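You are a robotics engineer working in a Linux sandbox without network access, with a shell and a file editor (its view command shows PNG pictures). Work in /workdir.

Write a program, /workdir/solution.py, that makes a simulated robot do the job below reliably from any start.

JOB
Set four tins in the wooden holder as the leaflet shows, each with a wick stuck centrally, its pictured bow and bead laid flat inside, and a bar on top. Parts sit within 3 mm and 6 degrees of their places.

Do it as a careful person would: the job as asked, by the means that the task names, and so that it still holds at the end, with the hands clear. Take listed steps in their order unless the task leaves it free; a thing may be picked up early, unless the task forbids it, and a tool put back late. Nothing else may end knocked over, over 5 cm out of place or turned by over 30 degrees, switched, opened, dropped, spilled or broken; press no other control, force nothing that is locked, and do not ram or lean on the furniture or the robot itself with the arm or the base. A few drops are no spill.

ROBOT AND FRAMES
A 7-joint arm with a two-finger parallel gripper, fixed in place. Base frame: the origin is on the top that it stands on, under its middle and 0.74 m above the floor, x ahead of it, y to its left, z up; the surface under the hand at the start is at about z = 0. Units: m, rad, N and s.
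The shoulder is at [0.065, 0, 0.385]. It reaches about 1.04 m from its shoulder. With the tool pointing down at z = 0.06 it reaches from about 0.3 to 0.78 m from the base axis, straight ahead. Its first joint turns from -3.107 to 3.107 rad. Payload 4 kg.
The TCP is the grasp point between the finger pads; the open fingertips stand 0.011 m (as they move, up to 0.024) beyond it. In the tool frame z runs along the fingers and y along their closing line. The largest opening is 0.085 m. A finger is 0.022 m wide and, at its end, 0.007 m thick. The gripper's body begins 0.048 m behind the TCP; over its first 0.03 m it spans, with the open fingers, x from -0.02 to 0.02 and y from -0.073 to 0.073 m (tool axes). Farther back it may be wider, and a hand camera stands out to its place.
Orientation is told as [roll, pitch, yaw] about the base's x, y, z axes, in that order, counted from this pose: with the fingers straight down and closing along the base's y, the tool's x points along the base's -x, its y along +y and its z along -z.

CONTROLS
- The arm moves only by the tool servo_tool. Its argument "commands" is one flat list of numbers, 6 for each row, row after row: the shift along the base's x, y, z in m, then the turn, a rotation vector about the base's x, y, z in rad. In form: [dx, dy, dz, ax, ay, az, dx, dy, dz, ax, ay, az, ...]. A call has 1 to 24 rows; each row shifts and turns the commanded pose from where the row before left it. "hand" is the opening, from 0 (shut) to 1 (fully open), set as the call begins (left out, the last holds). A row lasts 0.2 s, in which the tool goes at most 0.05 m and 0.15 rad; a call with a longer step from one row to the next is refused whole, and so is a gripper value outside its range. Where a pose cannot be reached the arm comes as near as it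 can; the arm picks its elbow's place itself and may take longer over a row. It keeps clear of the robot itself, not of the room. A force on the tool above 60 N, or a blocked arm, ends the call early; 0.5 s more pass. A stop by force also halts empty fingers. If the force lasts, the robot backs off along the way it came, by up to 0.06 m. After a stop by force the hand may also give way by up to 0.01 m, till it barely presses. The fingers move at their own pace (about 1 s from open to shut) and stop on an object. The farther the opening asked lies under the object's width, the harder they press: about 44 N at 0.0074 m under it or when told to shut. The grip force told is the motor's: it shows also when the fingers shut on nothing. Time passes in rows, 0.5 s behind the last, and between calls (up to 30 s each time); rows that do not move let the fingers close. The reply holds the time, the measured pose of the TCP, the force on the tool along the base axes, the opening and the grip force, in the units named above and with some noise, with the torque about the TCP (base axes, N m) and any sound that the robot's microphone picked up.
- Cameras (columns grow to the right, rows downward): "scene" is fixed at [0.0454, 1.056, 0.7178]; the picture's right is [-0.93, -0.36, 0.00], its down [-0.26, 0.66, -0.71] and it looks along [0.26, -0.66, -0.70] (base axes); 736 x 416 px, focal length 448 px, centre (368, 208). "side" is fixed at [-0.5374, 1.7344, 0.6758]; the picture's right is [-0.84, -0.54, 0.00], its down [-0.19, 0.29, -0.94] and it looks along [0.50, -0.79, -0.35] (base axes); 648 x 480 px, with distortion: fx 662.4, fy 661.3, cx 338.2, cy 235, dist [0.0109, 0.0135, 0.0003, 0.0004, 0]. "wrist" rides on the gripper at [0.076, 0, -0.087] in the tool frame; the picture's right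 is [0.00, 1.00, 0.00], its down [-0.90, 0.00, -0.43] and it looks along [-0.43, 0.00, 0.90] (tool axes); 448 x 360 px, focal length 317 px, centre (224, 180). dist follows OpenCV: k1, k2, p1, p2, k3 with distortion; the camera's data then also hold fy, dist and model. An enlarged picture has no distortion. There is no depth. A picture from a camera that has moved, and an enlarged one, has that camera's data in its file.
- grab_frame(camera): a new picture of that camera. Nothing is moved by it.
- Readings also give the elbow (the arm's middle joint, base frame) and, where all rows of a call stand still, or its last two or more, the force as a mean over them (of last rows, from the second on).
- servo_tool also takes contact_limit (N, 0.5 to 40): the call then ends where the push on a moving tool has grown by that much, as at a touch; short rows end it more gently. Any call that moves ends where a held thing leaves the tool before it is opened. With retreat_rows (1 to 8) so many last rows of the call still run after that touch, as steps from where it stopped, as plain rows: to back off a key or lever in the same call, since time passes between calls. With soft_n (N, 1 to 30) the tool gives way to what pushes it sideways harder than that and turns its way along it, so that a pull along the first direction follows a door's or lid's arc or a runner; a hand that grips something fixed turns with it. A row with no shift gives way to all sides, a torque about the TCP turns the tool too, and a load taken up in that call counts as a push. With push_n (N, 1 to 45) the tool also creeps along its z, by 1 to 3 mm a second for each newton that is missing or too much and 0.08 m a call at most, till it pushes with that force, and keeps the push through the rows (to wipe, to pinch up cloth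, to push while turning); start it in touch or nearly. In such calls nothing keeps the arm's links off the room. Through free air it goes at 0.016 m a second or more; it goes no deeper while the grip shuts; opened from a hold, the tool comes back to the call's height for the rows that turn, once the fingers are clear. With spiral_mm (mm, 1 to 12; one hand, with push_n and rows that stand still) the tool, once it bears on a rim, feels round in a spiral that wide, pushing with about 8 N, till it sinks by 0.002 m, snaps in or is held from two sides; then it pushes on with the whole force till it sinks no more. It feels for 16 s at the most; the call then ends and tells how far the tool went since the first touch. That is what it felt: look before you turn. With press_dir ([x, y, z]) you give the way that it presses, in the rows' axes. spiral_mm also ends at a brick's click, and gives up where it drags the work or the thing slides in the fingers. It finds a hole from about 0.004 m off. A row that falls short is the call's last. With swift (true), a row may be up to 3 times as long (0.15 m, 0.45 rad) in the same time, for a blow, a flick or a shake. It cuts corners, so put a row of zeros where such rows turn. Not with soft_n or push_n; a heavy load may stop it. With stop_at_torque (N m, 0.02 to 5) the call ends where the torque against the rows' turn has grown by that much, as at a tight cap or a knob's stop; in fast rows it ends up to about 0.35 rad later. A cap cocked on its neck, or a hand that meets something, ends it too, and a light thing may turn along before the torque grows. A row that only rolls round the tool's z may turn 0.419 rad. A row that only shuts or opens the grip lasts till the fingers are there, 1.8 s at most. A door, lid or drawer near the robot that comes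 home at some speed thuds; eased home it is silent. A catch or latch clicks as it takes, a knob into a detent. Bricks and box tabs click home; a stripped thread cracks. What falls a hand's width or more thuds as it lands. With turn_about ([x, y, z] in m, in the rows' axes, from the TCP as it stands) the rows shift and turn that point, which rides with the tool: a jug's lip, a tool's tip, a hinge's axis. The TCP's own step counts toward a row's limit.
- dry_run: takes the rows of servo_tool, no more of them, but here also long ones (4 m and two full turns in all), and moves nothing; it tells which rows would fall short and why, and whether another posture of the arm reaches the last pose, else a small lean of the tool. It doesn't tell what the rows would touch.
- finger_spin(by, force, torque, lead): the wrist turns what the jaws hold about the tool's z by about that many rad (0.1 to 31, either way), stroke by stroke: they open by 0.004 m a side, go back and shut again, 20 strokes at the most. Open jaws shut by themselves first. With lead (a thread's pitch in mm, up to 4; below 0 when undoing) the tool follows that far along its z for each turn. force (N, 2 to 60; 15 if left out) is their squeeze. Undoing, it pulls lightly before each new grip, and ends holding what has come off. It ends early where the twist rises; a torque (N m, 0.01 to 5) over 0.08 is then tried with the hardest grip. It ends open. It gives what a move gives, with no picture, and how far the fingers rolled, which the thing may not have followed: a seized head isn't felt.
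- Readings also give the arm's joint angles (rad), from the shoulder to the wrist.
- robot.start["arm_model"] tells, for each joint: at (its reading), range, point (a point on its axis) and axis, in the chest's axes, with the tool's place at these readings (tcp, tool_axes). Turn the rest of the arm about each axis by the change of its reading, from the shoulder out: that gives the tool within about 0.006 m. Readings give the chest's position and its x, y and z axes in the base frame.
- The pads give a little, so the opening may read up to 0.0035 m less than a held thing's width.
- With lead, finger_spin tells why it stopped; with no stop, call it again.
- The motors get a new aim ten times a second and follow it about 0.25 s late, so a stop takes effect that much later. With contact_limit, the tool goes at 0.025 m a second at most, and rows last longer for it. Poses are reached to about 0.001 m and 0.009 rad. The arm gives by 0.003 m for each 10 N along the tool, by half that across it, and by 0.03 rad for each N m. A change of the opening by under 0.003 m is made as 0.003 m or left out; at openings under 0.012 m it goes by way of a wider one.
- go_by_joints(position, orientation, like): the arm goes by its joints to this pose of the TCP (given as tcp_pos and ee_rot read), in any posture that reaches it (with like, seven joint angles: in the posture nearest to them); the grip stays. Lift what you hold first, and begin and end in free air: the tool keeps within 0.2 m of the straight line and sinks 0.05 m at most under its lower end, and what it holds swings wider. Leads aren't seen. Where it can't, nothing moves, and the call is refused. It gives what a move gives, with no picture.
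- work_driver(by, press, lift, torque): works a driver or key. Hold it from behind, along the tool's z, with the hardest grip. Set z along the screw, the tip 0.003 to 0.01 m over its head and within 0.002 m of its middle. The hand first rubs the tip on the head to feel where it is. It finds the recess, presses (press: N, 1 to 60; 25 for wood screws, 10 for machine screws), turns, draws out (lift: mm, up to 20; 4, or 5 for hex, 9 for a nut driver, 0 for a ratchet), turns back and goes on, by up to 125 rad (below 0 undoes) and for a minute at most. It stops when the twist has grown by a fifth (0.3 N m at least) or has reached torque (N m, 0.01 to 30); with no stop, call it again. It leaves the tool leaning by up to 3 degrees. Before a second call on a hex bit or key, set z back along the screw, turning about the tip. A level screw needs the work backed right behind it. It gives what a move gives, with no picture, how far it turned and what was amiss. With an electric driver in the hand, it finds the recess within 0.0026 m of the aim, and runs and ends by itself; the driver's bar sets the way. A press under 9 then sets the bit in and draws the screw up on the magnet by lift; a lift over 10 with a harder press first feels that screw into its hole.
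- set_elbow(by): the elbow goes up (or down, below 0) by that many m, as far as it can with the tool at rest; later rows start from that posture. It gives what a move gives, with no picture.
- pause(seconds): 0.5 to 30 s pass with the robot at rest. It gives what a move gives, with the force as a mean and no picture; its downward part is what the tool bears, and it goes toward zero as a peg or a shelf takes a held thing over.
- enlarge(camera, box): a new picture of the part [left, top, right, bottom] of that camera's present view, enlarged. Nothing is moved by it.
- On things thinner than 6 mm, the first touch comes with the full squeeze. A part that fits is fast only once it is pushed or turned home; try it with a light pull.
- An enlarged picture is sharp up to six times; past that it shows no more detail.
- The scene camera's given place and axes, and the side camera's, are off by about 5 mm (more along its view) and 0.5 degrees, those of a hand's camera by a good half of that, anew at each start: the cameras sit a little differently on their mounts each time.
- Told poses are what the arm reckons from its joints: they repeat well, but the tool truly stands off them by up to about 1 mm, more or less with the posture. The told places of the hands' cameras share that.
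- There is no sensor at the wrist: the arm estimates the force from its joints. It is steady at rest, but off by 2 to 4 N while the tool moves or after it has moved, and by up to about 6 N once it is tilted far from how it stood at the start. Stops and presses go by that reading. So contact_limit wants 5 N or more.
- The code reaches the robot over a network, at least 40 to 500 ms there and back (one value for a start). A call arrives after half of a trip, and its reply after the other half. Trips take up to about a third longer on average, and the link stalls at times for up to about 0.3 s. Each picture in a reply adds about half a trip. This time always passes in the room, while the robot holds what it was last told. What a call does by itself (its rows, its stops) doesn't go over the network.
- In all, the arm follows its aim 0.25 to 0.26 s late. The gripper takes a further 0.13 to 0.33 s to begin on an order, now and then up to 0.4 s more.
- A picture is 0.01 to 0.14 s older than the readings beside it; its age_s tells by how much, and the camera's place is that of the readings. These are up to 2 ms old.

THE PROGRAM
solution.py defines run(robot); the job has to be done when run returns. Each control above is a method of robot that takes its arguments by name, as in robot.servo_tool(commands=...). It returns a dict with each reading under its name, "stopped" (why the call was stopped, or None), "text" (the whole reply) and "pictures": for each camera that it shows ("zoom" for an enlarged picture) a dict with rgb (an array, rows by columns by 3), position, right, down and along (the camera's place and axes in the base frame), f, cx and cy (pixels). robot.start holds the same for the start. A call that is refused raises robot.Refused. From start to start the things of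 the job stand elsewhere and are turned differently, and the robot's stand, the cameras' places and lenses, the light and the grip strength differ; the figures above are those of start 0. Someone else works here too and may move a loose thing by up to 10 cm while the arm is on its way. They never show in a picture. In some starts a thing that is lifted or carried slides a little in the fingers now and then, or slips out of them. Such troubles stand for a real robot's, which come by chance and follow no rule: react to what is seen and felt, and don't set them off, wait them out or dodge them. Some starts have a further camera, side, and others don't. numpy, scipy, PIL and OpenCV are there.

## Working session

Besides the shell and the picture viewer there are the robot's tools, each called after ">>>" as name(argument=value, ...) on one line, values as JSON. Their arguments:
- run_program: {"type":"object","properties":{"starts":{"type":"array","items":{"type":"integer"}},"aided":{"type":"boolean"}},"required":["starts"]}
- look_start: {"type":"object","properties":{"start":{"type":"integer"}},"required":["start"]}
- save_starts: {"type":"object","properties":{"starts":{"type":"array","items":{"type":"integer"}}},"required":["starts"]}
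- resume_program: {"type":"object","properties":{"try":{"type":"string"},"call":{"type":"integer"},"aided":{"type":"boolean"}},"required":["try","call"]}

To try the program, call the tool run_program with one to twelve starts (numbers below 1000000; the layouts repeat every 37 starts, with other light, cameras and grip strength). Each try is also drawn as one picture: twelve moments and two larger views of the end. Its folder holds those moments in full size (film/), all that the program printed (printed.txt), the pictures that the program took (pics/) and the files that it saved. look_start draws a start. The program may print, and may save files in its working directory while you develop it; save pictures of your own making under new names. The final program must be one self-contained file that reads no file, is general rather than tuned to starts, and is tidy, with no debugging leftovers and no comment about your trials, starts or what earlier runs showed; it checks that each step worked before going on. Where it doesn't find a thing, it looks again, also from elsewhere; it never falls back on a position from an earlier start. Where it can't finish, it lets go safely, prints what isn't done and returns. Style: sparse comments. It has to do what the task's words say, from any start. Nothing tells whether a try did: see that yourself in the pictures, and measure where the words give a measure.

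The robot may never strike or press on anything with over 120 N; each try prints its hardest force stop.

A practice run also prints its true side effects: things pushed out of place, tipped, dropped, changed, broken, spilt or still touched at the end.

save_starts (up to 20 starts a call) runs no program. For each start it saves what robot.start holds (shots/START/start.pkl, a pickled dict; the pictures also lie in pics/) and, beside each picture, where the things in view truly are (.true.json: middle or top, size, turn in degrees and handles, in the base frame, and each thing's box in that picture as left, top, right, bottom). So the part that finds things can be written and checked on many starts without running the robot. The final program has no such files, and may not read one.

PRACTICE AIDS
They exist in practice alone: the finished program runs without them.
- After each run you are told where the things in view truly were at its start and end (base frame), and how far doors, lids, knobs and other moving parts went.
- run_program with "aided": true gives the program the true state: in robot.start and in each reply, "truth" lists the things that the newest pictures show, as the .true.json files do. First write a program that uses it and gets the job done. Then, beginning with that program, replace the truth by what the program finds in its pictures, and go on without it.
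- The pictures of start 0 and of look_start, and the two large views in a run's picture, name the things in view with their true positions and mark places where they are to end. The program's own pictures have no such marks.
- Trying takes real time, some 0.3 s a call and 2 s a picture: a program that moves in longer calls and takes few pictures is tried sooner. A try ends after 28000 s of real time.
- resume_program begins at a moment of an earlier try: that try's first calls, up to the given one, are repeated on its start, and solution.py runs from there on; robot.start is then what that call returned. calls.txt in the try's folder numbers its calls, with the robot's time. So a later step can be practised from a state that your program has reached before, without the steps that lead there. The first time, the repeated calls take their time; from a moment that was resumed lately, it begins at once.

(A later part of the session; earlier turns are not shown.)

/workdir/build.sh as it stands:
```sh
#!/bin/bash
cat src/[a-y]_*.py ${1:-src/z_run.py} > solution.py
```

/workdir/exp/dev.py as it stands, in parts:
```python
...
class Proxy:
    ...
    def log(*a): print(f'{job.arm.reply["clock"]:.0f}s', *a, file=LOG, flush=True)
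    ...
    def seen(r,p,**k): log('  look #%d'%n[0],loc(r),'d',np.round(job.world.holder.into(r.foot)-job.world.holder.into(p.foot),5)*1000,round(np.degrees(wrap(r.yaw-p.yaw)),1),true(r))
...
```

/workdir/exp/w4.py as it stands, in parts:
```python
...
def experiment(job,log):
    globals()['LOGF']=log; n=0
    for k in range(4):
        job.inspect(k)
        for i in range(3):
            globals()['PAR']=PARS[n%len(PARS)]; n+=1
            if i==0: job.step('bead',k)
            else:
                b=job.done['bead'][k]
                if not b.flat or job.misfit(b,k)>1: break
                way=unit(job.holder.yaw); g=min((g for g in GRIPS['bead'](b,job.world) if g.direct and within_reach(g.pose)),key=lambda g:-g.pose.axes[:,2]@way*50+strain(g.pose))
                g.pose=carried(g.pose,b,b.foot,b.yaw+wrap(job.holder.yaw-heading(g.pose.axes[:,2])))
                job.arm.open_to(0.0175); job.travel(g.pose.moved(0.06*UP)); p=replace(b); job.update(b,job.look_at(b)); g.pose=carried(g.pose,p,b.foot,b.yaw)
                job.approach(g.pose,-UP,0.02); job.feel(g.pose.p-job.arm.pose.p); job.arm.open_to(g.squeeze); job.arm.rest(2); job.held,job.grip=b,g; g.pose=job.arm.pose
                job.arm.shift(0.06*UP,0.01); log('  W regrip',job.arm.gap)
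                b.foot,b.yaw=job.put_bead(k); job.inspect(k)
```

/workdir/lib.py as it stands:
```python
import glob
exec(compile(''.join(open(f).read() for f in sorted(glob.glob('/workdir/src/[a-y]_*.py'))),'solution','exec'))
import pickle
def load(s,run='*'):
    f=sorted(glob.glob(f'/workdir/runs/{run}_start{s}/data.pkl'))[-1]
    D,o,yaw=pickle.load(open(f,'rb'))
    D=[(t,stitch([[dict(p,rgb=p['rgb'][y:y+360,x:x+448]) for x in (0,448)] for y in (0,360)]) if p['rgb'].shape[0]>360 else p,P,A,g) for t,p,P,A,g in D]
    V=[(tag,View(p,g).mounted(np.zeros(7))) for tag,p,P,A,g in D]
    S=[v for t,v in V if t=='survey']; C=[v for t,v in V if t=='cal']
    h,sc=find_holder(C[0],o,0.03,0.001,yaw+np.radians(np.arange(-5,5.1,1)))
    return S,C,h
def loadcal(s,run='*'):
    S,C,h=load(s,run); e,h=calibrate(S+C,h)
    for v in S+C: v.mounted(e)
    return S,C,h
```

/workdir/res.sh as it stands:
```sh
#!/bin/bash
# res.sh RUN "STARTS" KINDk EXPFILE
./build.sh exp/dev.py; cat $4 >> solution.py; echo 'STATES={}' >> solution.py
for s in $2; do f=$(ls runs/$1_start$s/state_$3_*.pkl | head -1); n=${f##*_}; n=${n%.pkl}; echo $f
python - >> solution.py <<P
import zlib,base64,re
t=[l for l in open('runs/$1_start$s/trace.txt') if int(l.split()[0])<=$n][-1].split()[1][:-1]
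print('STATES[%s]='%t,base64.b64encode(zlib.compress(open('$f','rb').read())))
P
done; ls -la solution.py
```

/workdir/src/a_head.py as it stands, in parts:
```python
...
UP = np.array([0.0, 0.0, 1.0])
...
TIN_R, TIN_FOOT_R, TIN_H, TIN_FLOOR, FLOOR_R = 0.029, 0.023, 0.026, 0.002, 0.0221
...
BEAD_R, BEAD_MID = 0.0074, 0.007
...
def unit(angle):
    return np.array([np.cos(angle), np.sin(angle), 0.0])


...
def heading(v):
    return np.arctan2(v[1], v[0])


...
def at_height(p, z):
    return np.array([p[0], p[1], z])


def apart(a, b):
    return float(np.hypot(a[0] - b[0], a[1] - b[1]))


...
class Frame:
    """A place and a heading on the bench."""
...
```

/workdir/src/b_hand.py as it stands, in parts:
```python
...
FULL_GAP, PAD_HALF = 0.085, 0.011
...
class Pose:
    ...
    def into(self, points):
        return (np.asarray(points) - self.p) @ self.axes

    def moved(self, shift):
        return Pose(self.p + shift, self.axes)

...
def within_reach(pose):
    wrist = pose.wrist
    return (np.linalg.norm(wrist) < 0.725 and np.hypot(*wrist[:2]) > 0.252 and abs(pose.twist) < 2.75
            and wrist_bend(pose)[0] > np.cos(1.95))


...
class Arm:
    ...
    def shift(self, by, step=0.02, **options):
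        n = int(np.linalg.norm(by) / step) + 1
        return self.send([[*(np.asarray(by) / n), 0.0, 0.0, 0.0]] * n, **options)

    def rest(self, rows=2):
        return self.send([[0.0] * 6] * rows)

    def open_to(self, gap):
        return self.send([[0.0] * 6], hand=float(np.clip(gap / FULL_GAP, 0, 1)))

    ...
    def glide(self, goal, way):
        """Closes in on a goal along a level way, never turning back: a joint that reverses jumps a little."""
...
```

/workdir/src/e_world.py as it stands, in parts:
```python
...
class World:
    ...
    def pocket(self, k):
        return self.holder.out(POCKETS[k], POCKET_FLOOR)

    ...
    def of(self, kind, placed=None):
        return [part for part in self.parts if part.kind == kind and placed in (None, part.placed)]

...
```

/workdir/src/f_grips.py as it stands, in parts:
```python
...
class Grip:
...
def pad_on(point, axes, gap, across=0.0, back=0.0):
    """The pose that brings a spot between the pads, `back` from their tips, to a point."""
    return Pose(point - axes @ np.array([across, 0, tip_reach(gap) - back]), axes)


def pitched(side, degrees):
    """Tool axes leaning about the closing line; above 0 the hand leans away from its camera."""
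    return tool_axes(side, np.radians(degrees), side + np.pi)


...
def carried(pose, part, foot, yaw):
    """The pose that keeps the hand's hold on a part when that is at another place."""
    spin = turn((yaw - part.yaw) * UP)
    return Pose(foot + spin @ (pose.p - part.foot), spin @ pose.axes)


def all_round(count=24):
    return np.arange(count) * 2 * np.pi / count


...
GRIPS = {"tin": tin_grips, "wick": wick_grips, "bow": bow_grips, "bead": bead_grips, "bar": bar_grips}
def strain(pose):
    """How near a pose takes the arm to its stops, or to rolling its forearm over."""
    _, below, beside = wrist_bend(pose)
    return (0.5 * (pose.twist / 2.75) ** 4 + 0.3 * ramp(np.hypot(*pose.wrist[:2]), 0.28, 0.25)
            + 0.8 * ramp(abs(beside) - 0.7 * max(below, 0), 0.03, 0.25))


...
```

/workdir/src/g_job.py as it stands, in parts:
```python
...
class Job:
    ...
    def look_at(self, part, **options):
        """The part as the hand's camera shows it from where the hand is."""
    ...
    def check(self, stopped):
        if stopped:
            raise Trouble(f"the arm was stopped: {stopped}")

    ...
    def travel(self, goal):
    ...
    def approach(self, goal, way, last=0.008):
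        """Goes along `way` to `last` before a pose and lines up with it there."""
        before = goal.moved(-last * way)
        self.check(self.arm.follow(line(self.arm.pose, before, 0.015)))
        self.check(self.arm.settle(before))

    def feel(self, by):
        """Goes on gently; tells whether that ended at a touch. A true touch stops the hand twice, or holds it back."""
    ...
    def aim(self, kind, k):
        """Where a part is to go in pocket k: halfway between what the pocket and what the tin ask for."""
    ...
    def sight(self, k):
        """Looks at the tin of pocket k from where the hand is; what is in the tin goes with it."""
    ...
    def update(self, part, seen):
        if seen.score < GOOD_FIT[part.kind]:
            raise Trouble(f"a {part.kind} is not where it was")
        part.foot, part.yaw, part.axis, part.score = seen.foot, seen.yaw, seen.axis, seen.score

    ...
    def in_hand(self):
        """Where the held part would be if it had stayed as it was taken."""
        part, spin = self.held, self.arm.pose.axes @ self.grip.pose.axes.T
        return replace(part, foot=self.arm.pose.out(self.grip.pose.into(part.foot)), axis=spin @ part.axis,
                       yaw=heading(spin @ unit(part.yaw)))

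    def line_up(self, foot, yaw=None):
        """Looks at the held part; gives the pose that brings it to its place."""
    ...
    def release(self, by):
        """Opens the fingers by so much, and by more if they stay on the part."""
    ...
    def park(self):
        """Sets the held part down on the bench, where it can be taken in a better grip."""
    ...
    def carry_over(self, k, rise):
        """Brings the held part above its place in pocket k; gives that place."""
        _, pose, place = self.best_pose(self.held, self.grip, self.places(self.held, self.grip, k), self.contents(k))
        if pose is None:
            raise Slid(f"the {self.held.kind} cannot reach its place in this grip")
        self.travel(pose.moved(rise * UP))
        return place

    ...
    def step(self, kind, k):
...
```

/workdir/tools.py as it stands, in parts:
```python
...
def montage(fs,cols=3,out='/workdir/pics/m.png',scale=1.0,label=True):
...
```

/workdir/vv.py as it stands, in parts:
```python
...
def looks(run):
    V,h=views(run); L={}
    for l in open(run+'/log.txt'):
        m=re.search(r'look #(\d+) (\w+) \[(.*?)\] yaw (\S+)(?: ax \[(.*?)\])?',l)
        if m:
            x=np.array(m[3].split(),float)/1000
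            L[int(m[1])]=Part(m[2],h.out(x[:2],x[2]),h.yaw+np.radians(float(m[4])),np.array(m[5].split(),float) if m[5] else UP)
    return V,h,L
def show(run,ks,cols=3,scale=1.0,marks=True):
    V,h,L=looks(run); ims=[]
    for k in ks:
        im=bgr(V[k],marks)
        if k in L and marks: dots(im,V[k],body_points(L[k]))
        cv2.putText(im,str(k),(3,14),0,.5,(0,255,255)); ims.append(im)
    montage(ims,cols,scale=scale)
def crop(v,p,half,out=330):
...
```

```bash
cd /workdir && ./last "INSP|!!|look|feel|STOP" | head -120
```

```text
runs/063_start3
879s look #0 bead [ -82.28 -184.61 4. ] yaw 177.7 sc 0.96 d [0.03 0.76] 0.0 
883s feel [ -0.13 1.73 -13.81] False z 34.5 F [1. 1.1 0.1]
895s look #1 tin [-46.45 42.82 6. ] yaw -0.0 sc 1.00 d [-0.19 0.17] 0.0 
895s look #2 bead [-62.23 44.14 71.52] yaw 104.0 sc 0.95 d [-0.71 0.7 ] 0.0 
902s STOP stopped in row 3: the force on the tool changed by as much as was asked; the commanded pose now lies on the row's line, as far along as the tool got gap 0.014
903s STOP stopped in row 3: the force on the tool changed by as much as was asked; the commanded pose now lies on the row's line, as far along as the tool got gap 0.014
903s feel [-0. -0. -9.] True z 38.9 F [-0.5 0.8 -0.7]
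903s look #3 tin [-46.17 42.74 6. ] yaw -0.0 sc 1.00 d [ 0.28 -0.09] 0.0 
903s look #4 bead [-60.76 43.46 8. ] yaw 104.0 sc 0.80 d [-0.64 0.51] 0.0 
910s STOP stopped in row 3: the force on the tool changed by as much as was asked; the commanded pose now lies on the row's line, as far along as the tool got gap 0.014
911s STOP stopped in row 3: the force on the tool changed by as much as was asked; the commanded pose now lies on the row's line, as far along as the tool got gap 0.014
911s feel [-0. -0. -9.] True z 38.9 F [1.2 2.4 0.4]
911s look #5 tin [-46.21 42.76 6. ] yaw -0.0 sc 1.00 d [-0.04 0.02] 0.0 
911s look #6 bead [-60.83 43.56 8. ] yaw 104.0 sc 0.69 d [-0.4 0.72] 0.0 
917s STOP stopped in row 3: the force on the tool changed by as much as was asked; the commanded pose now lies on the row's line, as far along as the tool got gap 0.014
918s STOP stopped in row 3: the force on the tool changed by as much as was asked; the commanded pose now lies on the row's line, as far along as the tool got gap 0.014
918s feel [-0. -0. -9.] True z 38.8 F [0.4 1.1 0.3]
918s look #7 tin [-46.12 42.8 6. ] yaw -0.0 sc 1.00 d [0.1 0.03] 0.0 
918s look #8 bead [-61.06 42.23 8. ] yaw 104.1 sc 0.76 d [-0.34 0.59] 0.0 
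!! bead 1: the bow is not in its place
1014s I #12 0 | tin [-0.1 -0.58] m0.20 | wick [-2.24 -1.59] m0.91 | bead [-5. 12.28] minf
1020s look #13 bead [ -40.32 -188.77 4. ] yaw 167.2 sc 0.91 d [0.24 0.49] 0.0 
1025s feel [ 1.1 1.66 -14.41] False z 34.6 F [0.9 0.7 0.6]
1034s look #14 tin [46.49 43.22 6. ] yaw -0.0 sc 1.00 d [-0.02 0.2 ] 0.0 
1034s look #15 bead [32.55 43.31 71.81] yaw 109.6 sc 0.90 d [-0.38 -0.48] 0.0 
1046s STOP stopped in row 3: the force on the tool changed by as much as was asked; the commanded pose now lies on the row's line, as far along as the tool got gap 0.014
1047s STOP stopped in row 3: the force on the tool changed by as much as was asked; the commanded pose now lies on the row's line, as far along as the tool got gap 0.014
1047s feel [-0. -0. -9.] True z 39.0 F [ 0.3 1.1 -0.3]
1047s look #16 tin [46.58 43.06 6. ] yaw -0.0 sc 1.00 d [ 0.09 -0.16] 0.0 
1047s look #17 bead [32.18 44.1 8. ] yaw 109.6 sc 0.74 d [-0.65 -0.19] 0.0 
1053s STOP stopped in row 3: the force on the tool changed by as much as was asked; the commanded pose now lies on the row's line, as far along as the tool got gap 0.014
1054s STOP stopped in row 3: the force on the tool changed by as much as was asked; the commanded pose now lies on the row's line, as far along as the tool got gap 0.014
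1054s feel [-0. -0. -9.] True z 39.1 F [ 0. 1.2 -0.4]
1054s look #18 tin [46.44 43.23 6. ] yaw -0.0 sc 1.00 d [-0.15 0.17] 0.0 
1054s look #19 bead [33.16 43.67 8. ] yaw 109.6 sc 0.72 d [-1.07 -0.02] 0.0 
1067s I #21 1 | tin [-0.3 -0.04] m0.10 | wick [-2.33 0.04] m0.78 | bow [11.54 -0.71] 0.3 m0.96 | bead [-13.42 -0.84] m0.39
1075s look #22 bead [ 43.03 -197.21 4. ] yaw -161.6 sc 0.94 d [0.1 0.06] 0.0 
1079s feel [ 0.46 1.44 -13.81] False z 35.0 F [0.1 1.4 0.4]
1088s look #23 tin [ 46. -43.29 6. ] yaw -0.0 sc 1.00 d [-0.05 0.07] 0.0 
1088s look #24 bead [ 32.26 -42.68 71.29] yaw 137.4 sc 0.93 d [-0.42 -0.05] 0.0 
1095s STOP stopped in row 3: the force on the tool changed by as much as was asked; the commanded pose now lies on the row's line, as far along as the tool got gap 0.0144
1096s STOP stopped in row 2: the force on the tool changed by as much as was asked; the commanded pose now lies on the row's line, as far along as the tool got gap 0.0144
1096s feel [-0. -0. -9.] True z 39.0 F [-0.2 -0.4 -1.6]
1096s look #25 tin [ 45.96 -43.3 6. ] yaw -0.0 sc 1.00 d [-0.04 -0.01] 0.0 
1096s look #26 bead [ 32.17 -42.67 8. ] yaw 137.3 sc 0.84 d [-0.64 -0.06] 0.0 
1101s STOP stopped in row 3: the force on the tool changed by as much as was asked; the commanded pose now lies on the row's line, as far along as the tool got gap 0.0144
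1102s STOP stopped in row 3: the force on the tool changed by as much as was asked; the commanded pose now lies on the row's line, as far along as the tool got gap 0.0144
1102s feel [-0. -0. -9.] True z 38.9 F [0.4 1.4 0.1]
1102s look #27 tin [ 45.98 -43.28 6. ] yaw -0.0 sc 1.00 d [0.02 0.02] 0.0 
1102s look #28 bead [ 32.71 -43.45 8. ] yaw 137.3 sc 0.79 d [-0.6 -0.07] 0.0 
1114s I #30 2 | tin [-0.2 -0.46] m0.17 | wick [-1.97 -0.08] m0.66 | bow [11.11 0.45] 0.4 m0.84 | bead [-13.47 -0.62] m0.36
1120s look #31 bead [ 1.57 -193.17 4. ] yaw 174.0 sc 0.94 d [0.49 0.24] 0.0 
1124s feel [ 0.68 1.09 -13.91] False z 34.9 F [-0.3 2.2 -0.2]
1132s look #32 tin [-45.75 -42.36 6. ] yaw -0.0 sc 1.00 d [-0.13 0.18] 0.0 
1132s look #33 bead [-60.51 -41.97 71.92] yaw 129.5 sc 0.91 d [-0.01 0.39] 0.0 
1139s STOP stopped in row 3: the force on the tool changed by as much as was asked; the commanded pose now lies on the row's line, as far along as the tool got gap 0.0136
1140s STOP stopped in row 3: the force on the tool changed by as much as was asked; the commanded pose now lies on the row's line, as far along as the tool got gap 0.0136
1140s feel [-0. -0. -9.] True z 38.9 F [0.6 1.4 0. ]
1140s look #34 tin [-45.35 -42.65 6. ] yaw -0.0 sc 1.00 d [ 0.4 -0.3] 0.0 
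1140s look #35 bead [-59.81 -42. 8. ] yaw 129.6 sc 0.65 d [0.2 0.18] 0.0 
1146s STOP stopped in row 3: the force on the tool changed by as much as was asked; the commanded pose now lies on the row's line, as far along as the tool got gap 0.0136
1147s STOP stopped in row 3: the force on the tool changed by as much as was asked; the commanded pose now lies on the row's line, as far along as the tool got gap 0.0136
1147s feel [-0. -0. -9.] True z 38.8 F [ 0.6 0.6 -0.9]
1147s look #36 tin [-45.3 -42.56 6. ] yaw -0.0 sc 1.00 d [0.06 0.1 ] 0.0 
1147s look #37 bead [-59.53 -42.55 8. ] yaw 129.6 sc 0.69 d [0.18 0.32] 0.0 
1158s I #39 3 | tin [-0.57 -0.01] m0.19 | wick [-2.92 0.08] m0.97 | bow [10.58 0.3 ] 3.5 m0.75 | bead [-14.55 -0.67] m0.69
1166s look #40 bar [162.37 104.71 0. ] yaw 59.2 sc 1.00 d [-0.61 0.63] -0.1 
1171s feel [ 0.57 -0.26 -14.18] False z 28.2 F [-0.7 1.8 0. ]
1182s look #41 tin [-46.34 43.2 6. ] yaw -0.0 sc 1.00 d [-0.24 0.78] 0.0 
1182s look #42 bar [-48.65 42.83 71.7 ] yaw 89.6 sc 0.78 d [-0.98 0.54] -0.3 
1186s feel [ -0. -0. -16.] False z 77.6 F [0.4 1.2 1.6]
1189s feel [ 0.04 0.69 -7.1 ] False z 58.0 F [-0.2 -0.2 1.9]
!! bar 1: the bead is not in its place
1258s STOP stopped in row 3: the arm was blocked (arm near the robot's body); the commanded pose is now the measured one gap 0.0852
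1299s I #48 0 | tin [-0.07 -0.47] m0.16 | wick [-2.21 -1.48] m0.89 | bar [-1.57 -0.94] 0.8 m0.61
1306s look #49 bar [150.69 -21.61 0. ] yaw 15.2 sc 0.90 d [-0.43 0.34] -0.2 
1311s feel [ 2.09 0.44 -14.25] False z 26.9 F [-0.3 0.2 -0.4]
1322s look #50 tin [45.54 43.3 6. ] yaw -0.0 sc 1.00 d [-0.17 0.34] 0.0 
1322s look #51 bar [44.54 42.82 72.5 ] yaw 89.8 sc 0.62 d [-0.31 0.23] -0.1 
1326s feel [ -0. -0. -16.] False z 75.1 F [ 0.2 1.7 -0.6]
1328s feel [-0.27 0.24 -7.5 ] False z 56.0 F [ 0.8 -0.2 0.5]
1337s I #54 1 | tin [-0.38 0.03] m0.13 | wick [-2.41 0.12] m0.80 | bow [11.55 -0.61] 0.3 m0.99 | bead [-13.29 -0.82] m0.36 | bar [-1.24 0.27] 0.5 m0.42
1343s look #55 bar [119.37 218.61 0. ] yaw 152.7 sc 0.95 d [-0.57 0.74] -0.1 
1349s feel [ 1.5 1.79 -14.54] False z 17.4 F [ 1. -0.2 -0.9]
1364s feel [ -0.91 0.45 -10.4 ] False z 18.3 F [ 0.5 0.8 -1.1]
1374s look #56 bar [-180.23 100.07 0. ] yaw -179.8 sc 1.00 d [-0.23 0.07] 0.2 
1378s feel [ -0.12 -0.26 -13.68] False z 28.7 F [0.8 0.6 0.1]
1390s look #57 tin [ 45.43 -42.9 6. ] yaw -0.0 sc 0.97 d [-0.37 0.56] 0.0 
1390s look #58 bar [ 44.74 -43.32 71.8 ] yaw -90.1 sc 0.78 d [-0.19 -0.16] 0.0 
1394s feel [ -0. -0. -16.] False z 77.4 F [0.8 1.3 0.4]
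1396s feel [-0.44 -0.36 -7.3 ] False z 57.6 F [0.3 0.7 1.4]
1406s I #61 2 | tin [-0.12 -0.24] m0.09 | wick [-1.88 0.13] m0.63 | bow [11.16 0.73] 0.5 m0.84 | bead [-13.16 -0.33] m0.22 | bar [-1.4 0.5] 0.4 m0.49
1412s look #62 bar [ 93.8 306.17 0. ] yaw 17.5 sc 1.00 d [-0.03 0.61] 0.1 
1415s feel [ -1.76 6.67 -12.06] False z 19.7 F [-0.6 -1.3 -0.6]
1432s feel [ 0.02 -0.59 -9.8 ] False z 21.0 F [-0.8 0.5 -1. ]
1443s look #63 bar [-180.31 99.36 0. ] yaw -0.6 sc 1.00 d [-0.31 -0.64] -0.5 
1447s feel [ 0.3 0.13 -14.48] False z 27.8 F [-0.2 1.1 -0.3]
1459s look #64 tin [-46.83 -42.66 6. ] yaw -0.0 sc 1.00 d [-0.26 0.35] 0.0 
1459s look #65 bar [-47.51 -42.84 71.7 ] yaw 89.6 sc 0.78 d [0.11 0.41] -0.0 
1462s feel [ -0. -0. -16.] False z 77.1 F [-0.1 0.7 -0.9]
1465s feel [-0.22 -0.06 -6.9 ] False z 57.1 F [ 0.1 -0.4 2.3]
1474s I #68 3 | tin [-0.62 0.33] m0.24 | wick [-2.97 0.42] m1.00 | bow [10.5 0.67] 3.6 m0.74 | bead [-14.27 -0.35] m0.57 | bar [-1.53 0.56] 0.3 m0.54
!! Not done: wick 4, bow 1, bead 1
!! real 282
```

```bash
cd /workdir && python -c "
from vv import *
show('runs/063_start3',[1,3,5,7,8,10,12,16,18],cols=3,marks=False)"; ./tr 063 3 1 70 | cut -c1-200 | sed -n 20,70p
```

```text
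26 905s 2 [1.8 -0.7 2 0 0 0] -> [232.8 491.7 41.4] [7 110 -3114] q [1.3 0.98 0 1.62 0.21 0.52 -1.45] F [-0 0 -0] 0.014 
27 906s 1 [0.2 0.6 -0.1 0 0 0] -> [233.4 493.3 41.1] [7 110 -3114] q [1.3 0.98 0 1.61 0.21 0.53 -1.45] F [-0 0 -1] 0.014 
28 906s 1 [-0.4 -0 0 0 0 0] -> [232.5 492.4 41] [7 110 -3112] q [1.3 0.98 0 1.61 0.21 0.52 -1.45] F [0 -0 -1] 0.014 
29 907s 1 [-0.8 -0 0 0 0 0] -> [232.6 492.6 41.1] [7 110 -3114] q [1.3 0.98 0 1.61 0.21 0.52 -1.45] F [-0 -0 -1] 0.014 
30 908s 1 [-0.9 -0 0 0 0 0] -> [231 493.5 40.9] [7 110 -3114] q [1.3 0.98 0 1.61 0.21 0.53 -1.45] F [1 1 -1] 0.014 
31 910s 3 [0 0 -9 0 0 0] -> [231.1 493.8 39.2] [7 110 -3114] q [1.3 0.99 0 1.61 0.21 0.52 -1.45] F [0 0 -0] 0.014 stopped in row 3: the force on the tool changed by as much a
32 911s 3 [0 0 -7.3 0 0 0] -> [231.1 493.6 39.2] [7 110 -3114] q [1.3 0.99 0 1.61 0.21 0.52 -1.45] F [1 2 0] 0.014 stopped in row 3: the force on the tool changed by as much a
35 913s 2 [1.9 -0.8 2 0 0 0] -> [232.7 492.5 41.4] [7 110 -3114] q [1.3 0.98 0 1.62 0.21 0.52 -1.44] F [-1 1 -2] 0.014 
36 914s 1 [-0.4 -0 0 0 0 0] -> [232.7 492.4 41.3] [7 110 -3114] q [1.3 0.98 0 1.62 0.21 0.52 -1.44] F [-1 0 -2] 0.014 
37 914s 1 [-1.2 -0 0 0 0 0] -> [231.8 491.9 41.1] [7 110 -3112] q [1.3 0.98 0 1.62 0.21 0.52 -1.45] F [-1 0 -1] 0.014 
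38 915s 1 [-0.4 -0 0 0 0 0] -> [231.2 491.8 41.1] [7 110 -3112] q [1.3 0.98 0 1.62 0.21 0.52 -1.45] F [0 0 -1] 0.014 
39 917s 3 [0 0 -9 0 0 0] -> [231.4 493.1 39.3] [7 110 -3114] q [1.3 0.99 0.01 1.61 0.21 0.52 -1.45] F [1 2 -1] 0.014 stopped in row 3: the force on the tool changed by as much a
40 918s 3 [0 0 -7.2 0 0 0] -> [230.8 492.4 39.1] [7 110 -3112] q [1.3 0.99 0.01 1.62 0.2 0.52 -1.45] F [0 1 0] 0.014 stopped in row 3: the force on the tool changed by as much a
43 920s 1 [0 0 0 0 0 0] -> [231 492.5 39.2] [7 110 -3114] q [1.3 0.99 0.01 1.62 0.2 0.52 -1.45] F [2 1 -0] 0.0172 
44 921s 1 [0 0 0 0 0 0] -> [231 492.5 39.2] [7 110 -3114] q [1.3 0.99 0.01 1.62 0.2 0.52 -1.45] F [2 1 0] 0.0172 
45 923s 5 [1 0 12 0 0 0] -> [232.1 492.1 51.3] [7 110 -3114] q [1.3 0.96 0 1.62 0.2 0.54 -1.44] F [-1 -1 -2] 0.0172 
46 925s 5 [0 0 58 0 0 0] -> [231.7 491.7 109.1] [6 110 -3114] q [1.29 0.85 -0.01 1.62 0.19 0.65 -1.42] F [-0 0 -0] 0.0172 
47 926s 1 [0 0 0 0 0 0] -> [231.7 491.9 109.1] [6 110 -3114] q [1.29 0.85 -0.01 1.62 0.19 0.65 -1.42] F [-0 0 -0] 0.0848 
48 929s 9 [-25.4 9.5 -7.8 -34.9 -336.4 -282.6] -> [207 502.1 101] [-1 446 2876] q [1.73 0.97 0.33 1.53 0.23 0.78 -1.96] F [0 1 -1] 0.0848 
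51 932s 3 [0 0 40 0 0 0] -> [206.6 501.5 141.3] [-3 445 2876] q [1.73 0.9 0.34 1.53 0.24 0.84 -1.94] F [2 2 -2] 0.0848 
52 932s 1 [0 0 0 0 0 0] -> [206.3 501.3 140.8] [-2 447 2876] q [1.73 0.9 0.34 1.53 0.24 0.84 -1.94] F [2 2 -2] 0.0848 
53 934s 5 [0 0 169.5 0 0 0] -> [206.4 501.6 310.7] [-4 445 2876] q [1.74 0.65 0.35 1.38 0.25 1.22 -1.81] F [1 3 -2] 0.0848 
54 938s 15 [321.3 -324.2 -10.4 13.8 1.9 787.4] -> [527.6 177.2 300.6] [2 450 -2618] q [0.12 0.33 -0.23 1.96 -0.04 0.42 0.23] F [0 2 -0] 0.0848 
55 939s 1 [0 0 0 0 0 0] -> [527.7 177.4 300.3] [2 448 -2618] q [0.12 0.33 -0.23 1.96 -0.03 0.42 0.23] F [0 2 -0] 0.0848 
60 942s 9 [-163.7 -66 -0 9.3 17.4 786.1] -> [363.9 112 300.6] [3 440 -1827] q [-0.74 0.18 -0.77 2.22 -0.46 0.72 1.64] F [-1 0 -1] 0.0848 
61 943s 1 [0 0 0 0 0 0] -> [364.2 111.9 300.8] [2 440 -1829] q [-0.74 0.18 -0.77 2.22 -0.46 0.72 1.64] F [-0 1 -1] 0.0848 
66 948s 13 [-147.5 -36.9 -0.5 -25.3 76.7 1304.3] -> [216.9 74.9 301] [-2 450 -522] q [-0.81 0.24 -0.97 2.21 -0.09 1.14 2.49] F [1 0 -1] 0.0848 
67 949s 1 [0 0 0 0 0 0] -> [217.1 74.9 300.9] [-4 450 -524] q [-0.81 0.24 -0.97 2.21 -0.09 1.14 2.49] F [1 0 -1] 0.0848 
```

View /workdir/pics/m.png

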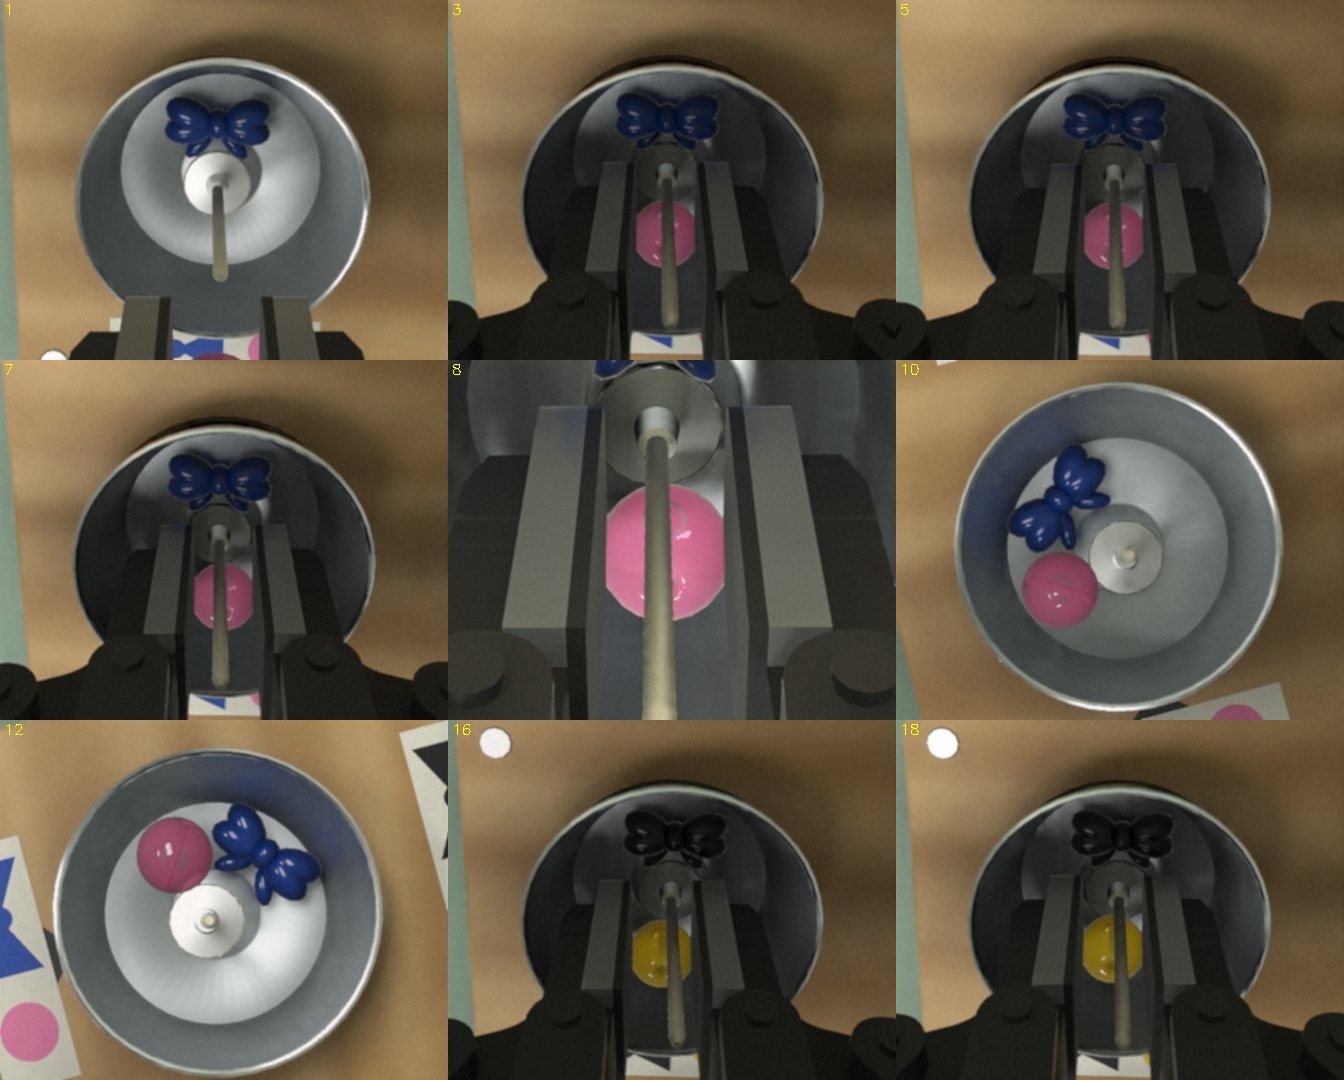

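```bash
cd /workdir && grep -n "0.01[678][0-9]* *$" runs/063_start3/trace.txt | awk '{print $1,$2,$NF}' | head -20 | tr '\n' ';'
cat > exp/d1.py <<'E'
DROPS=[0.0033,0.0033,0.007]
def bead_grips(bead, world):
    tin=next((t for t in world.of('tin') if apart(t.foot,bead.foot)<TIN_R-0.004),None)
    if tin:
        inward=heading(tin.foot-bead.foot)
        for side,lean in ((inward,6.5),(inward+np.pi,-6.5)):
            corner = bead.foot + (BEAD_MID - 0.0012) * UP - 0.002 * unit(inward)
            yield Grip(pad_on(corner, pitched(side, lean), 0.0148, -np.sign(lean) * PAD_HALF), 0.0172, 0.0148, 0.011, 0.3*(lean<0))
        return
    for side, lean in itertools.product(all_round(), (0.01, -0.01, 16, -16, 26, -26)):
        beyond, below = (0.0025, 0.0013) if abs(lean) < 10 else (0.003, 0.0025)
        corner = bead.foot + (BEAD_MID - below) * UP - np.sign(lean) * beyond * unit(side)
        g=Grip(pad_on(corner, pitched(side, lean), 0.0148, -np.sign(lean) * PAD_HALF), 0.022, 0.0148, 0.011,
                   abs(lean) / 30 + 0.3 * (lean < 0), direct=abs(lean) < 10)
        yield g
GRIPS['bead']=bead_grips
_pl=Job.places
def places(self,part,grip,k):
    if part.kind!='bead': return _pl(self,part,grip,k)
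    return [(self.aim('bead',k),self.world.holder.yaw+part.yaw-heading(grip.pose.p-part.foot))]
Job.places=places
def put_bead(self,k):
    arm,way=self.arm,-unit(self.world.holder.yaw); drop=DROP
    self.carry_over(k,0.064); self.sight(k)
    goal=self.line_up(self.aim('bead',k)+drop*UP)
    self.check(arm.shift(at_height(goal.p-0.0016*way-arm.pose.p,0.0)))
    self.approach(goal.moved(-0.0016*way),-UP,0.0)
    self.check(arm.glide(goal,way))
    t=self.sight(k); seen=self.look_at(self.in_hand()); f=Frame(self.world.pocket(k),self.holder.yaw)
    before=arm.gap; z=arm.pose.p[2]-goal.p[2]; aim=self.aim('bead',k)
    self.release(0.004)
    LOGF('  W',drop,'dz',round(z*1000,1),'tin',f.into(t.foot)*1000,'aim',f.into(aim)*1000,'miss',(f.into(arm.pose.p)-f.into(goal.p))*1000,'bead',f.into(seen.foot)*1000,before,arm.gap)
    self.check(arm.shift(0.012*UP-0.001*way,0.003)); self.check(arm.shift(0.058*UP,0.012))
    return aim,0.0
Job.put_bead=put_bead
def experiment(job,log):
    globals()['LOGF']=log; n=0
    for k in range(4):
        for i in range(3):
            globals()['DROP']=DROPS[i]
            job.step('bead',k)
            b=job.done['bead'][k]
            if not b.flat or i==2: break
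            job.done['bead'][k]=None; b.placed=False
            arm=job.arm; g=min((g for g in bead_grips(b,job.world) if within_reach(g.pose)),key=lambda g:g.cost+strain(g.pose))
            arm.open_to(g.wide); job.travel(g.hover); p=replace(b); job.update(b,job.look_at(b)); g.pose=carried(g.pose,p,b.foot,b.yaw)
            job.approach(g.pose,-UP,0.02); t=job.feel(g.pose.p-arm.pose.p); w=arm.gap; arm.open_to(g.squeeze); arm.rest(2); job.held,job.grip=b,g; g.pose=arm.pose
            arm.shift(0.07*UP,0.01); log('  W regrip',t,w,arm.gap)
            job.park()
E
./res.sh 043 "2 3 8" bead0 exp/d1.py
```

```text
33:43 920s 0.0172;34:44 921s 0.0172;35:45 923s 0.0172;36:46 925s 0.0172;102:184 1056s 0.018;103:185 1057s 0.018;104:186 1059s 0.018;105:187 1061s 0.018;130:222 1104s 0.018;131:223 1105s 0.018;132:224 1107s 0.018;133:225 1109s 0.018;157:259 1149s 0.0176;158:260 1150s 0.0176;159:261 1152s 0.0176;160:262 1153s 0.0176;runs/043_start2/state_bead0_578.pkl
runs/043_start3/state_bead0_582.pkl
runs/043_start8/state_bead0_565.pkl
-rw-r--r-- 1 agent agent 1610105 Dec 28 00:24 solution.py
```

>>> resume_program(try="043_start3", call=582)

```text
start 3: the program ran to its end; ended at 1428 s after 412 calls; force stops 0; side effects: none; picture: runs/064_start3/film.png
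truly, at the start (base frame, m): unwicked tin middle [0.12, 0.551, 0.013], turned -132.0 degrees; tabbed wick middle [0.37, 0.138, 0.027], turned 128.0 degrees; puffy black bow middle [0.292, 0.302, 0.008], turned -86.0 degrees; large yellow bead middle [0.245, 0.261, 0.011], turned -96.0 degrees; wick bar middle [0.38, 0.756, 0.006], turned -162.0 degrees; unwicked tin middle [0.225, 0.766, 0.013], turned 167.0 degrees; tabbed wick middle [0.174, 0.402, 0.027], turned 73.0 degrees; puffy red bow middle [0.209, 0.31, 0.008], turned -111.0 degrees; large green bead middle [0.329, 0.252, 0.011], turned -96.0 degrees; wick bar middle [0.405, 0.669, 0.006], turned -27.0 degrees; unwicked tin middle [0.305, 0.59, 0.013], turned 101.0 degrees; tabbed wick middle [0.148, 0.476, 0.027], turned -62.0 degrees; puffy blue bow middle [0.334, 0.298, 0.008], turned -96.0 degrees; large pink bead middle [0.204, 0.265, 0.011], turned -96.0 degrees; wick bar middle [0.448, 0.555, 0.006], turned -121.0 degrees; unwicked tin middle [0.108, 0.66, 0.013], turned 0.0 degrees
truly, at the end (base frame, m): unwicked tin middle [0.332, 0.493, 0.019], turned -162.0 degrees; tabbed wick middle [0.33, 0.492, 0.035], turned -169.0 degrees; puffy black bow middle [0.344, 0.492, 0.013], turned -89.0 degrees; large yellow bead middle [0.319, 0.493, 0.015], turned -142.0 degrees; wick bar middle [0.38, 0.756, 0.006], turned -162.0 degrees; unwicked tin middle [0.239, 0.407, 0.019], turned 154.0 degrees; tabbed wick middle [0.33, 0.407, 0.035], turned 87.0 degrees; puffy red bow middle [0.343, 0.408, 0.013], turned -89.0 degrees; large green bead middle [0.316, 0.403, 0.015], turned -145.0 degrees; wick bar middle [0.405, 0.669, 0.006], turned -27.0 degrees; unwicked tin middle [0.331, 0.407, 0.019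], turned 101.0 degrees; tabbed wick middle [0.237, 0.407, 0.035], turned -46.0 degrees; puffy blue bow middle [0.251, 0.495, 0.013], turned -91.0 degrees; large pink bead middle [0.224, 0.494, 0.016], turned -119.0 degrees; wick bar middle [0.448, 0.555, 0.006], turned -121.0 degrees; unwicked tin middle [0.239, 0.493, 0.019], turned -18.0 degrees
Not done: wick 1, bead 1, bead 2, bead 3, bead 4, bar 1, bar 2, bar 3, bar 4
real 211
```

```bash
cd /workdir && ./last
```

```text
runs/064_start3
902s W 0.0033 dz 0.0 tin [ 0.04 -0.19] aim [-14.32 -0.19] miss [-0.24 -0.1 ] bead [-14.84 -0.43] 0.0144 0.0184
910s I #6 0 | tin [-0.25 -0.35] m0.14 | wick [-2.7 0.37] m0.91 | bow [10.57 0.77] -0.2 m0.75 | bead [-15.28 -0.46] m0.91
924s W regrip False 0.0164 0.014
961s W 0.0033 dz -0.2 tin [ 0.47 -0.55] aim [-13.88 -0.55] miss [-0.03 0.61] bead [-13.84 0.04] 0.014 0.018
969s I #14 0 | tin [-0.41 0.11] m0.14 | wick [-2.83 0.89] m0.99 | bow [10.48 1.27] -1.3 m0.77 | bead [-14.83 0.52] m0.76
983s W regrip False 0.0172 0.014
1026s W 0.007 dz -0.2 tin [0.09 0.41] aim [-14.24 0.41] miss [-0.33 0.05] bead [-15.03 0.42] 0.014 0.018
1034s I #22 0 | tin [-0.32 0.24] m0.13 | wick [-2.82 1.05] m1.00 | bow [10.52 1.59] -1.0 m0.80 | bead [-15.56 0.56] m1.01
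1065s W 0.0033 dz -0.3 tin [1. 0.25] aim [-12.69 0.25] miss [-0.13 -0. ] bead [-13.16 0.89] 0.014 0.0176
1073s I #29 1 | tin [0.42 0.01] m0.14 | wick [-1.52 -0.21] m0.65 | bow [11.67 -0.57] -0.1 m0.91 | bead [-13.28 0.64] m0.42
1090s W regrip False 0.0176 0.0136
1134s W 0.0033 dz -0.2 tin [ 0.83 -0.49] aim [-13.01 -0.49] miss [0.21 0.48] bead [-13.26 -0.27] 0.014 0.018
1143s I #38 1 | tin [ 0.26 -0.74] m0.26 | wick [-1.63 -1.16] m0.67 | bow [11.56 -1.19] 0.5 m0.94 | bead [-12.85 -0.3 ] minf
1172s W 0.0033 dz -0.7 tin [ 0.64 -0.2 ] aim [-12.94 -0.2 ] miss [0.17 0.07] bead [-13.73 -0.56] 0.0132 0.0176
1182s I #45 2 | tin [ 0.1 -0.44] m0.15 | wick [-1.69 -0.06] m0.61 | bow [11.44 0.63] 0.4 m0.87 | bead [-13.54 -0.66] m0.38
1200s W regrip False 0.0176 0.014
1235s W 0.0033 dz -0.5 tin [ 0.39 -0.3 ] aim [-13.3 -0.3] miss [ 0.22 -0.44] bead [-13.96 -0.66] 0.014 0.018
1244s I #53 2 | tin [-0.2 -0.41] m0.15 | wick [-1.99 -0.04] m0.66 | bow [11.14 0.57] 0.3 m0.86 | bead [-14.14 -1.28] m0.67
1261s W regrip False 0.0172 0.0144
1303s W 0.007 dz 0.3 tin [-0.15 0.18] aim [-13.84 0.18] miss [-0.13 0.77] bead [-14.26 0.78] 0.0128 0.0168
1313s I #62 2 | tin [-0.41 0.02] m0.14 | wick [-2.19 0.39] m0.74 | bow [10.98 1.3 ] 1.1 m0.91 | bead [-16.2 -4.08] minf
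1344s W 0.0033 dz -0.0 tin [0.78 0.67] aim [-13.32 0.67] miss [-0.77 0.13] bead [-14.19 0.81] 0.0136 0.0176
1353s I #69 3 | tin [-0.03 0.52] m0.17 | wick [-2.39 0.64] m0.82 | bow [10.84 1.01] 1.8 m0.74 | bead [-15.08 0.97] m0.89
1367s W regrip False 0.0168 0.0136
1413s W 0.0033 dz -0.0 tin [0.2 0.68] aim [-14.06 0.68] miss [-0.32 -0.04] bead [-14.7 0.77] 0.0144 0.018
1424s I #78 3 | tin [-0.42 0.07] m0.14 | wick [-2.69 0.28] m0.90 | bow [10.47 0.77] 2.6 m0.71 | bead [-14.75 2.76] minf
!! Not done: wick 1, bead 1, bead 2, bead 3, bead 4, bar 1, bar 2, bar 3, bar 4
!! real 211
```

```bash
cd /workdir && grep -E "look.*bead| W |INSP" runs/064_start3/log.txt | awk '{ if ($2=="look") printf "%s(%s) ", $3, $0 ~ / 7[0-9]\.[0-9]*\]/ ? "up":""; else if ($2=="INSPECT") print "-> I",$3, ($0 ~ /minf/ ? "ROLLED":"ok")}'
```

```text
#0() #2(up) #4() -> I #6 ok
#7() #8() #10() #12() -> I #14 ok
#15() #16() #18(up) #20() -> I #22 ok
#23() #25(up) #27() -> I #29 ok
#30() #31() #32() #34() #36() -> I #38 ROLLED
#39() #41(up) #43() -> I #45 ok
#46() #47() #49(up) #51() -> I #53 ok
#54() #55() #56() #58(up) #60() -> I #62 ROLLED
#63() #65() #67() -> I #69 ok
#70() #71() #72() #74(up) #76() -> I #78 ROLLED
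```

```bash
cd /workdir && python -c "
from vv import *
V,h,L=looks('runs/064_start3'); ims=[]
for row in ((23,25,27,29),(32,34,36,38),(56,58,60,62),(63,65,67,69),(72,74,76,78)):
  for k in row:
    if k in L: im,_=crop(V[k],L[k].middle,0.013,270)
    else: im,_=crop(V[k],L[k-2].middle-0.003*UP,0.013,270)
    cv2.putText(im,str(k),(3,14),0,.5,(0,255,255)); ims.append(im)
montage(ims,4)"
```

```text
(no output)
```

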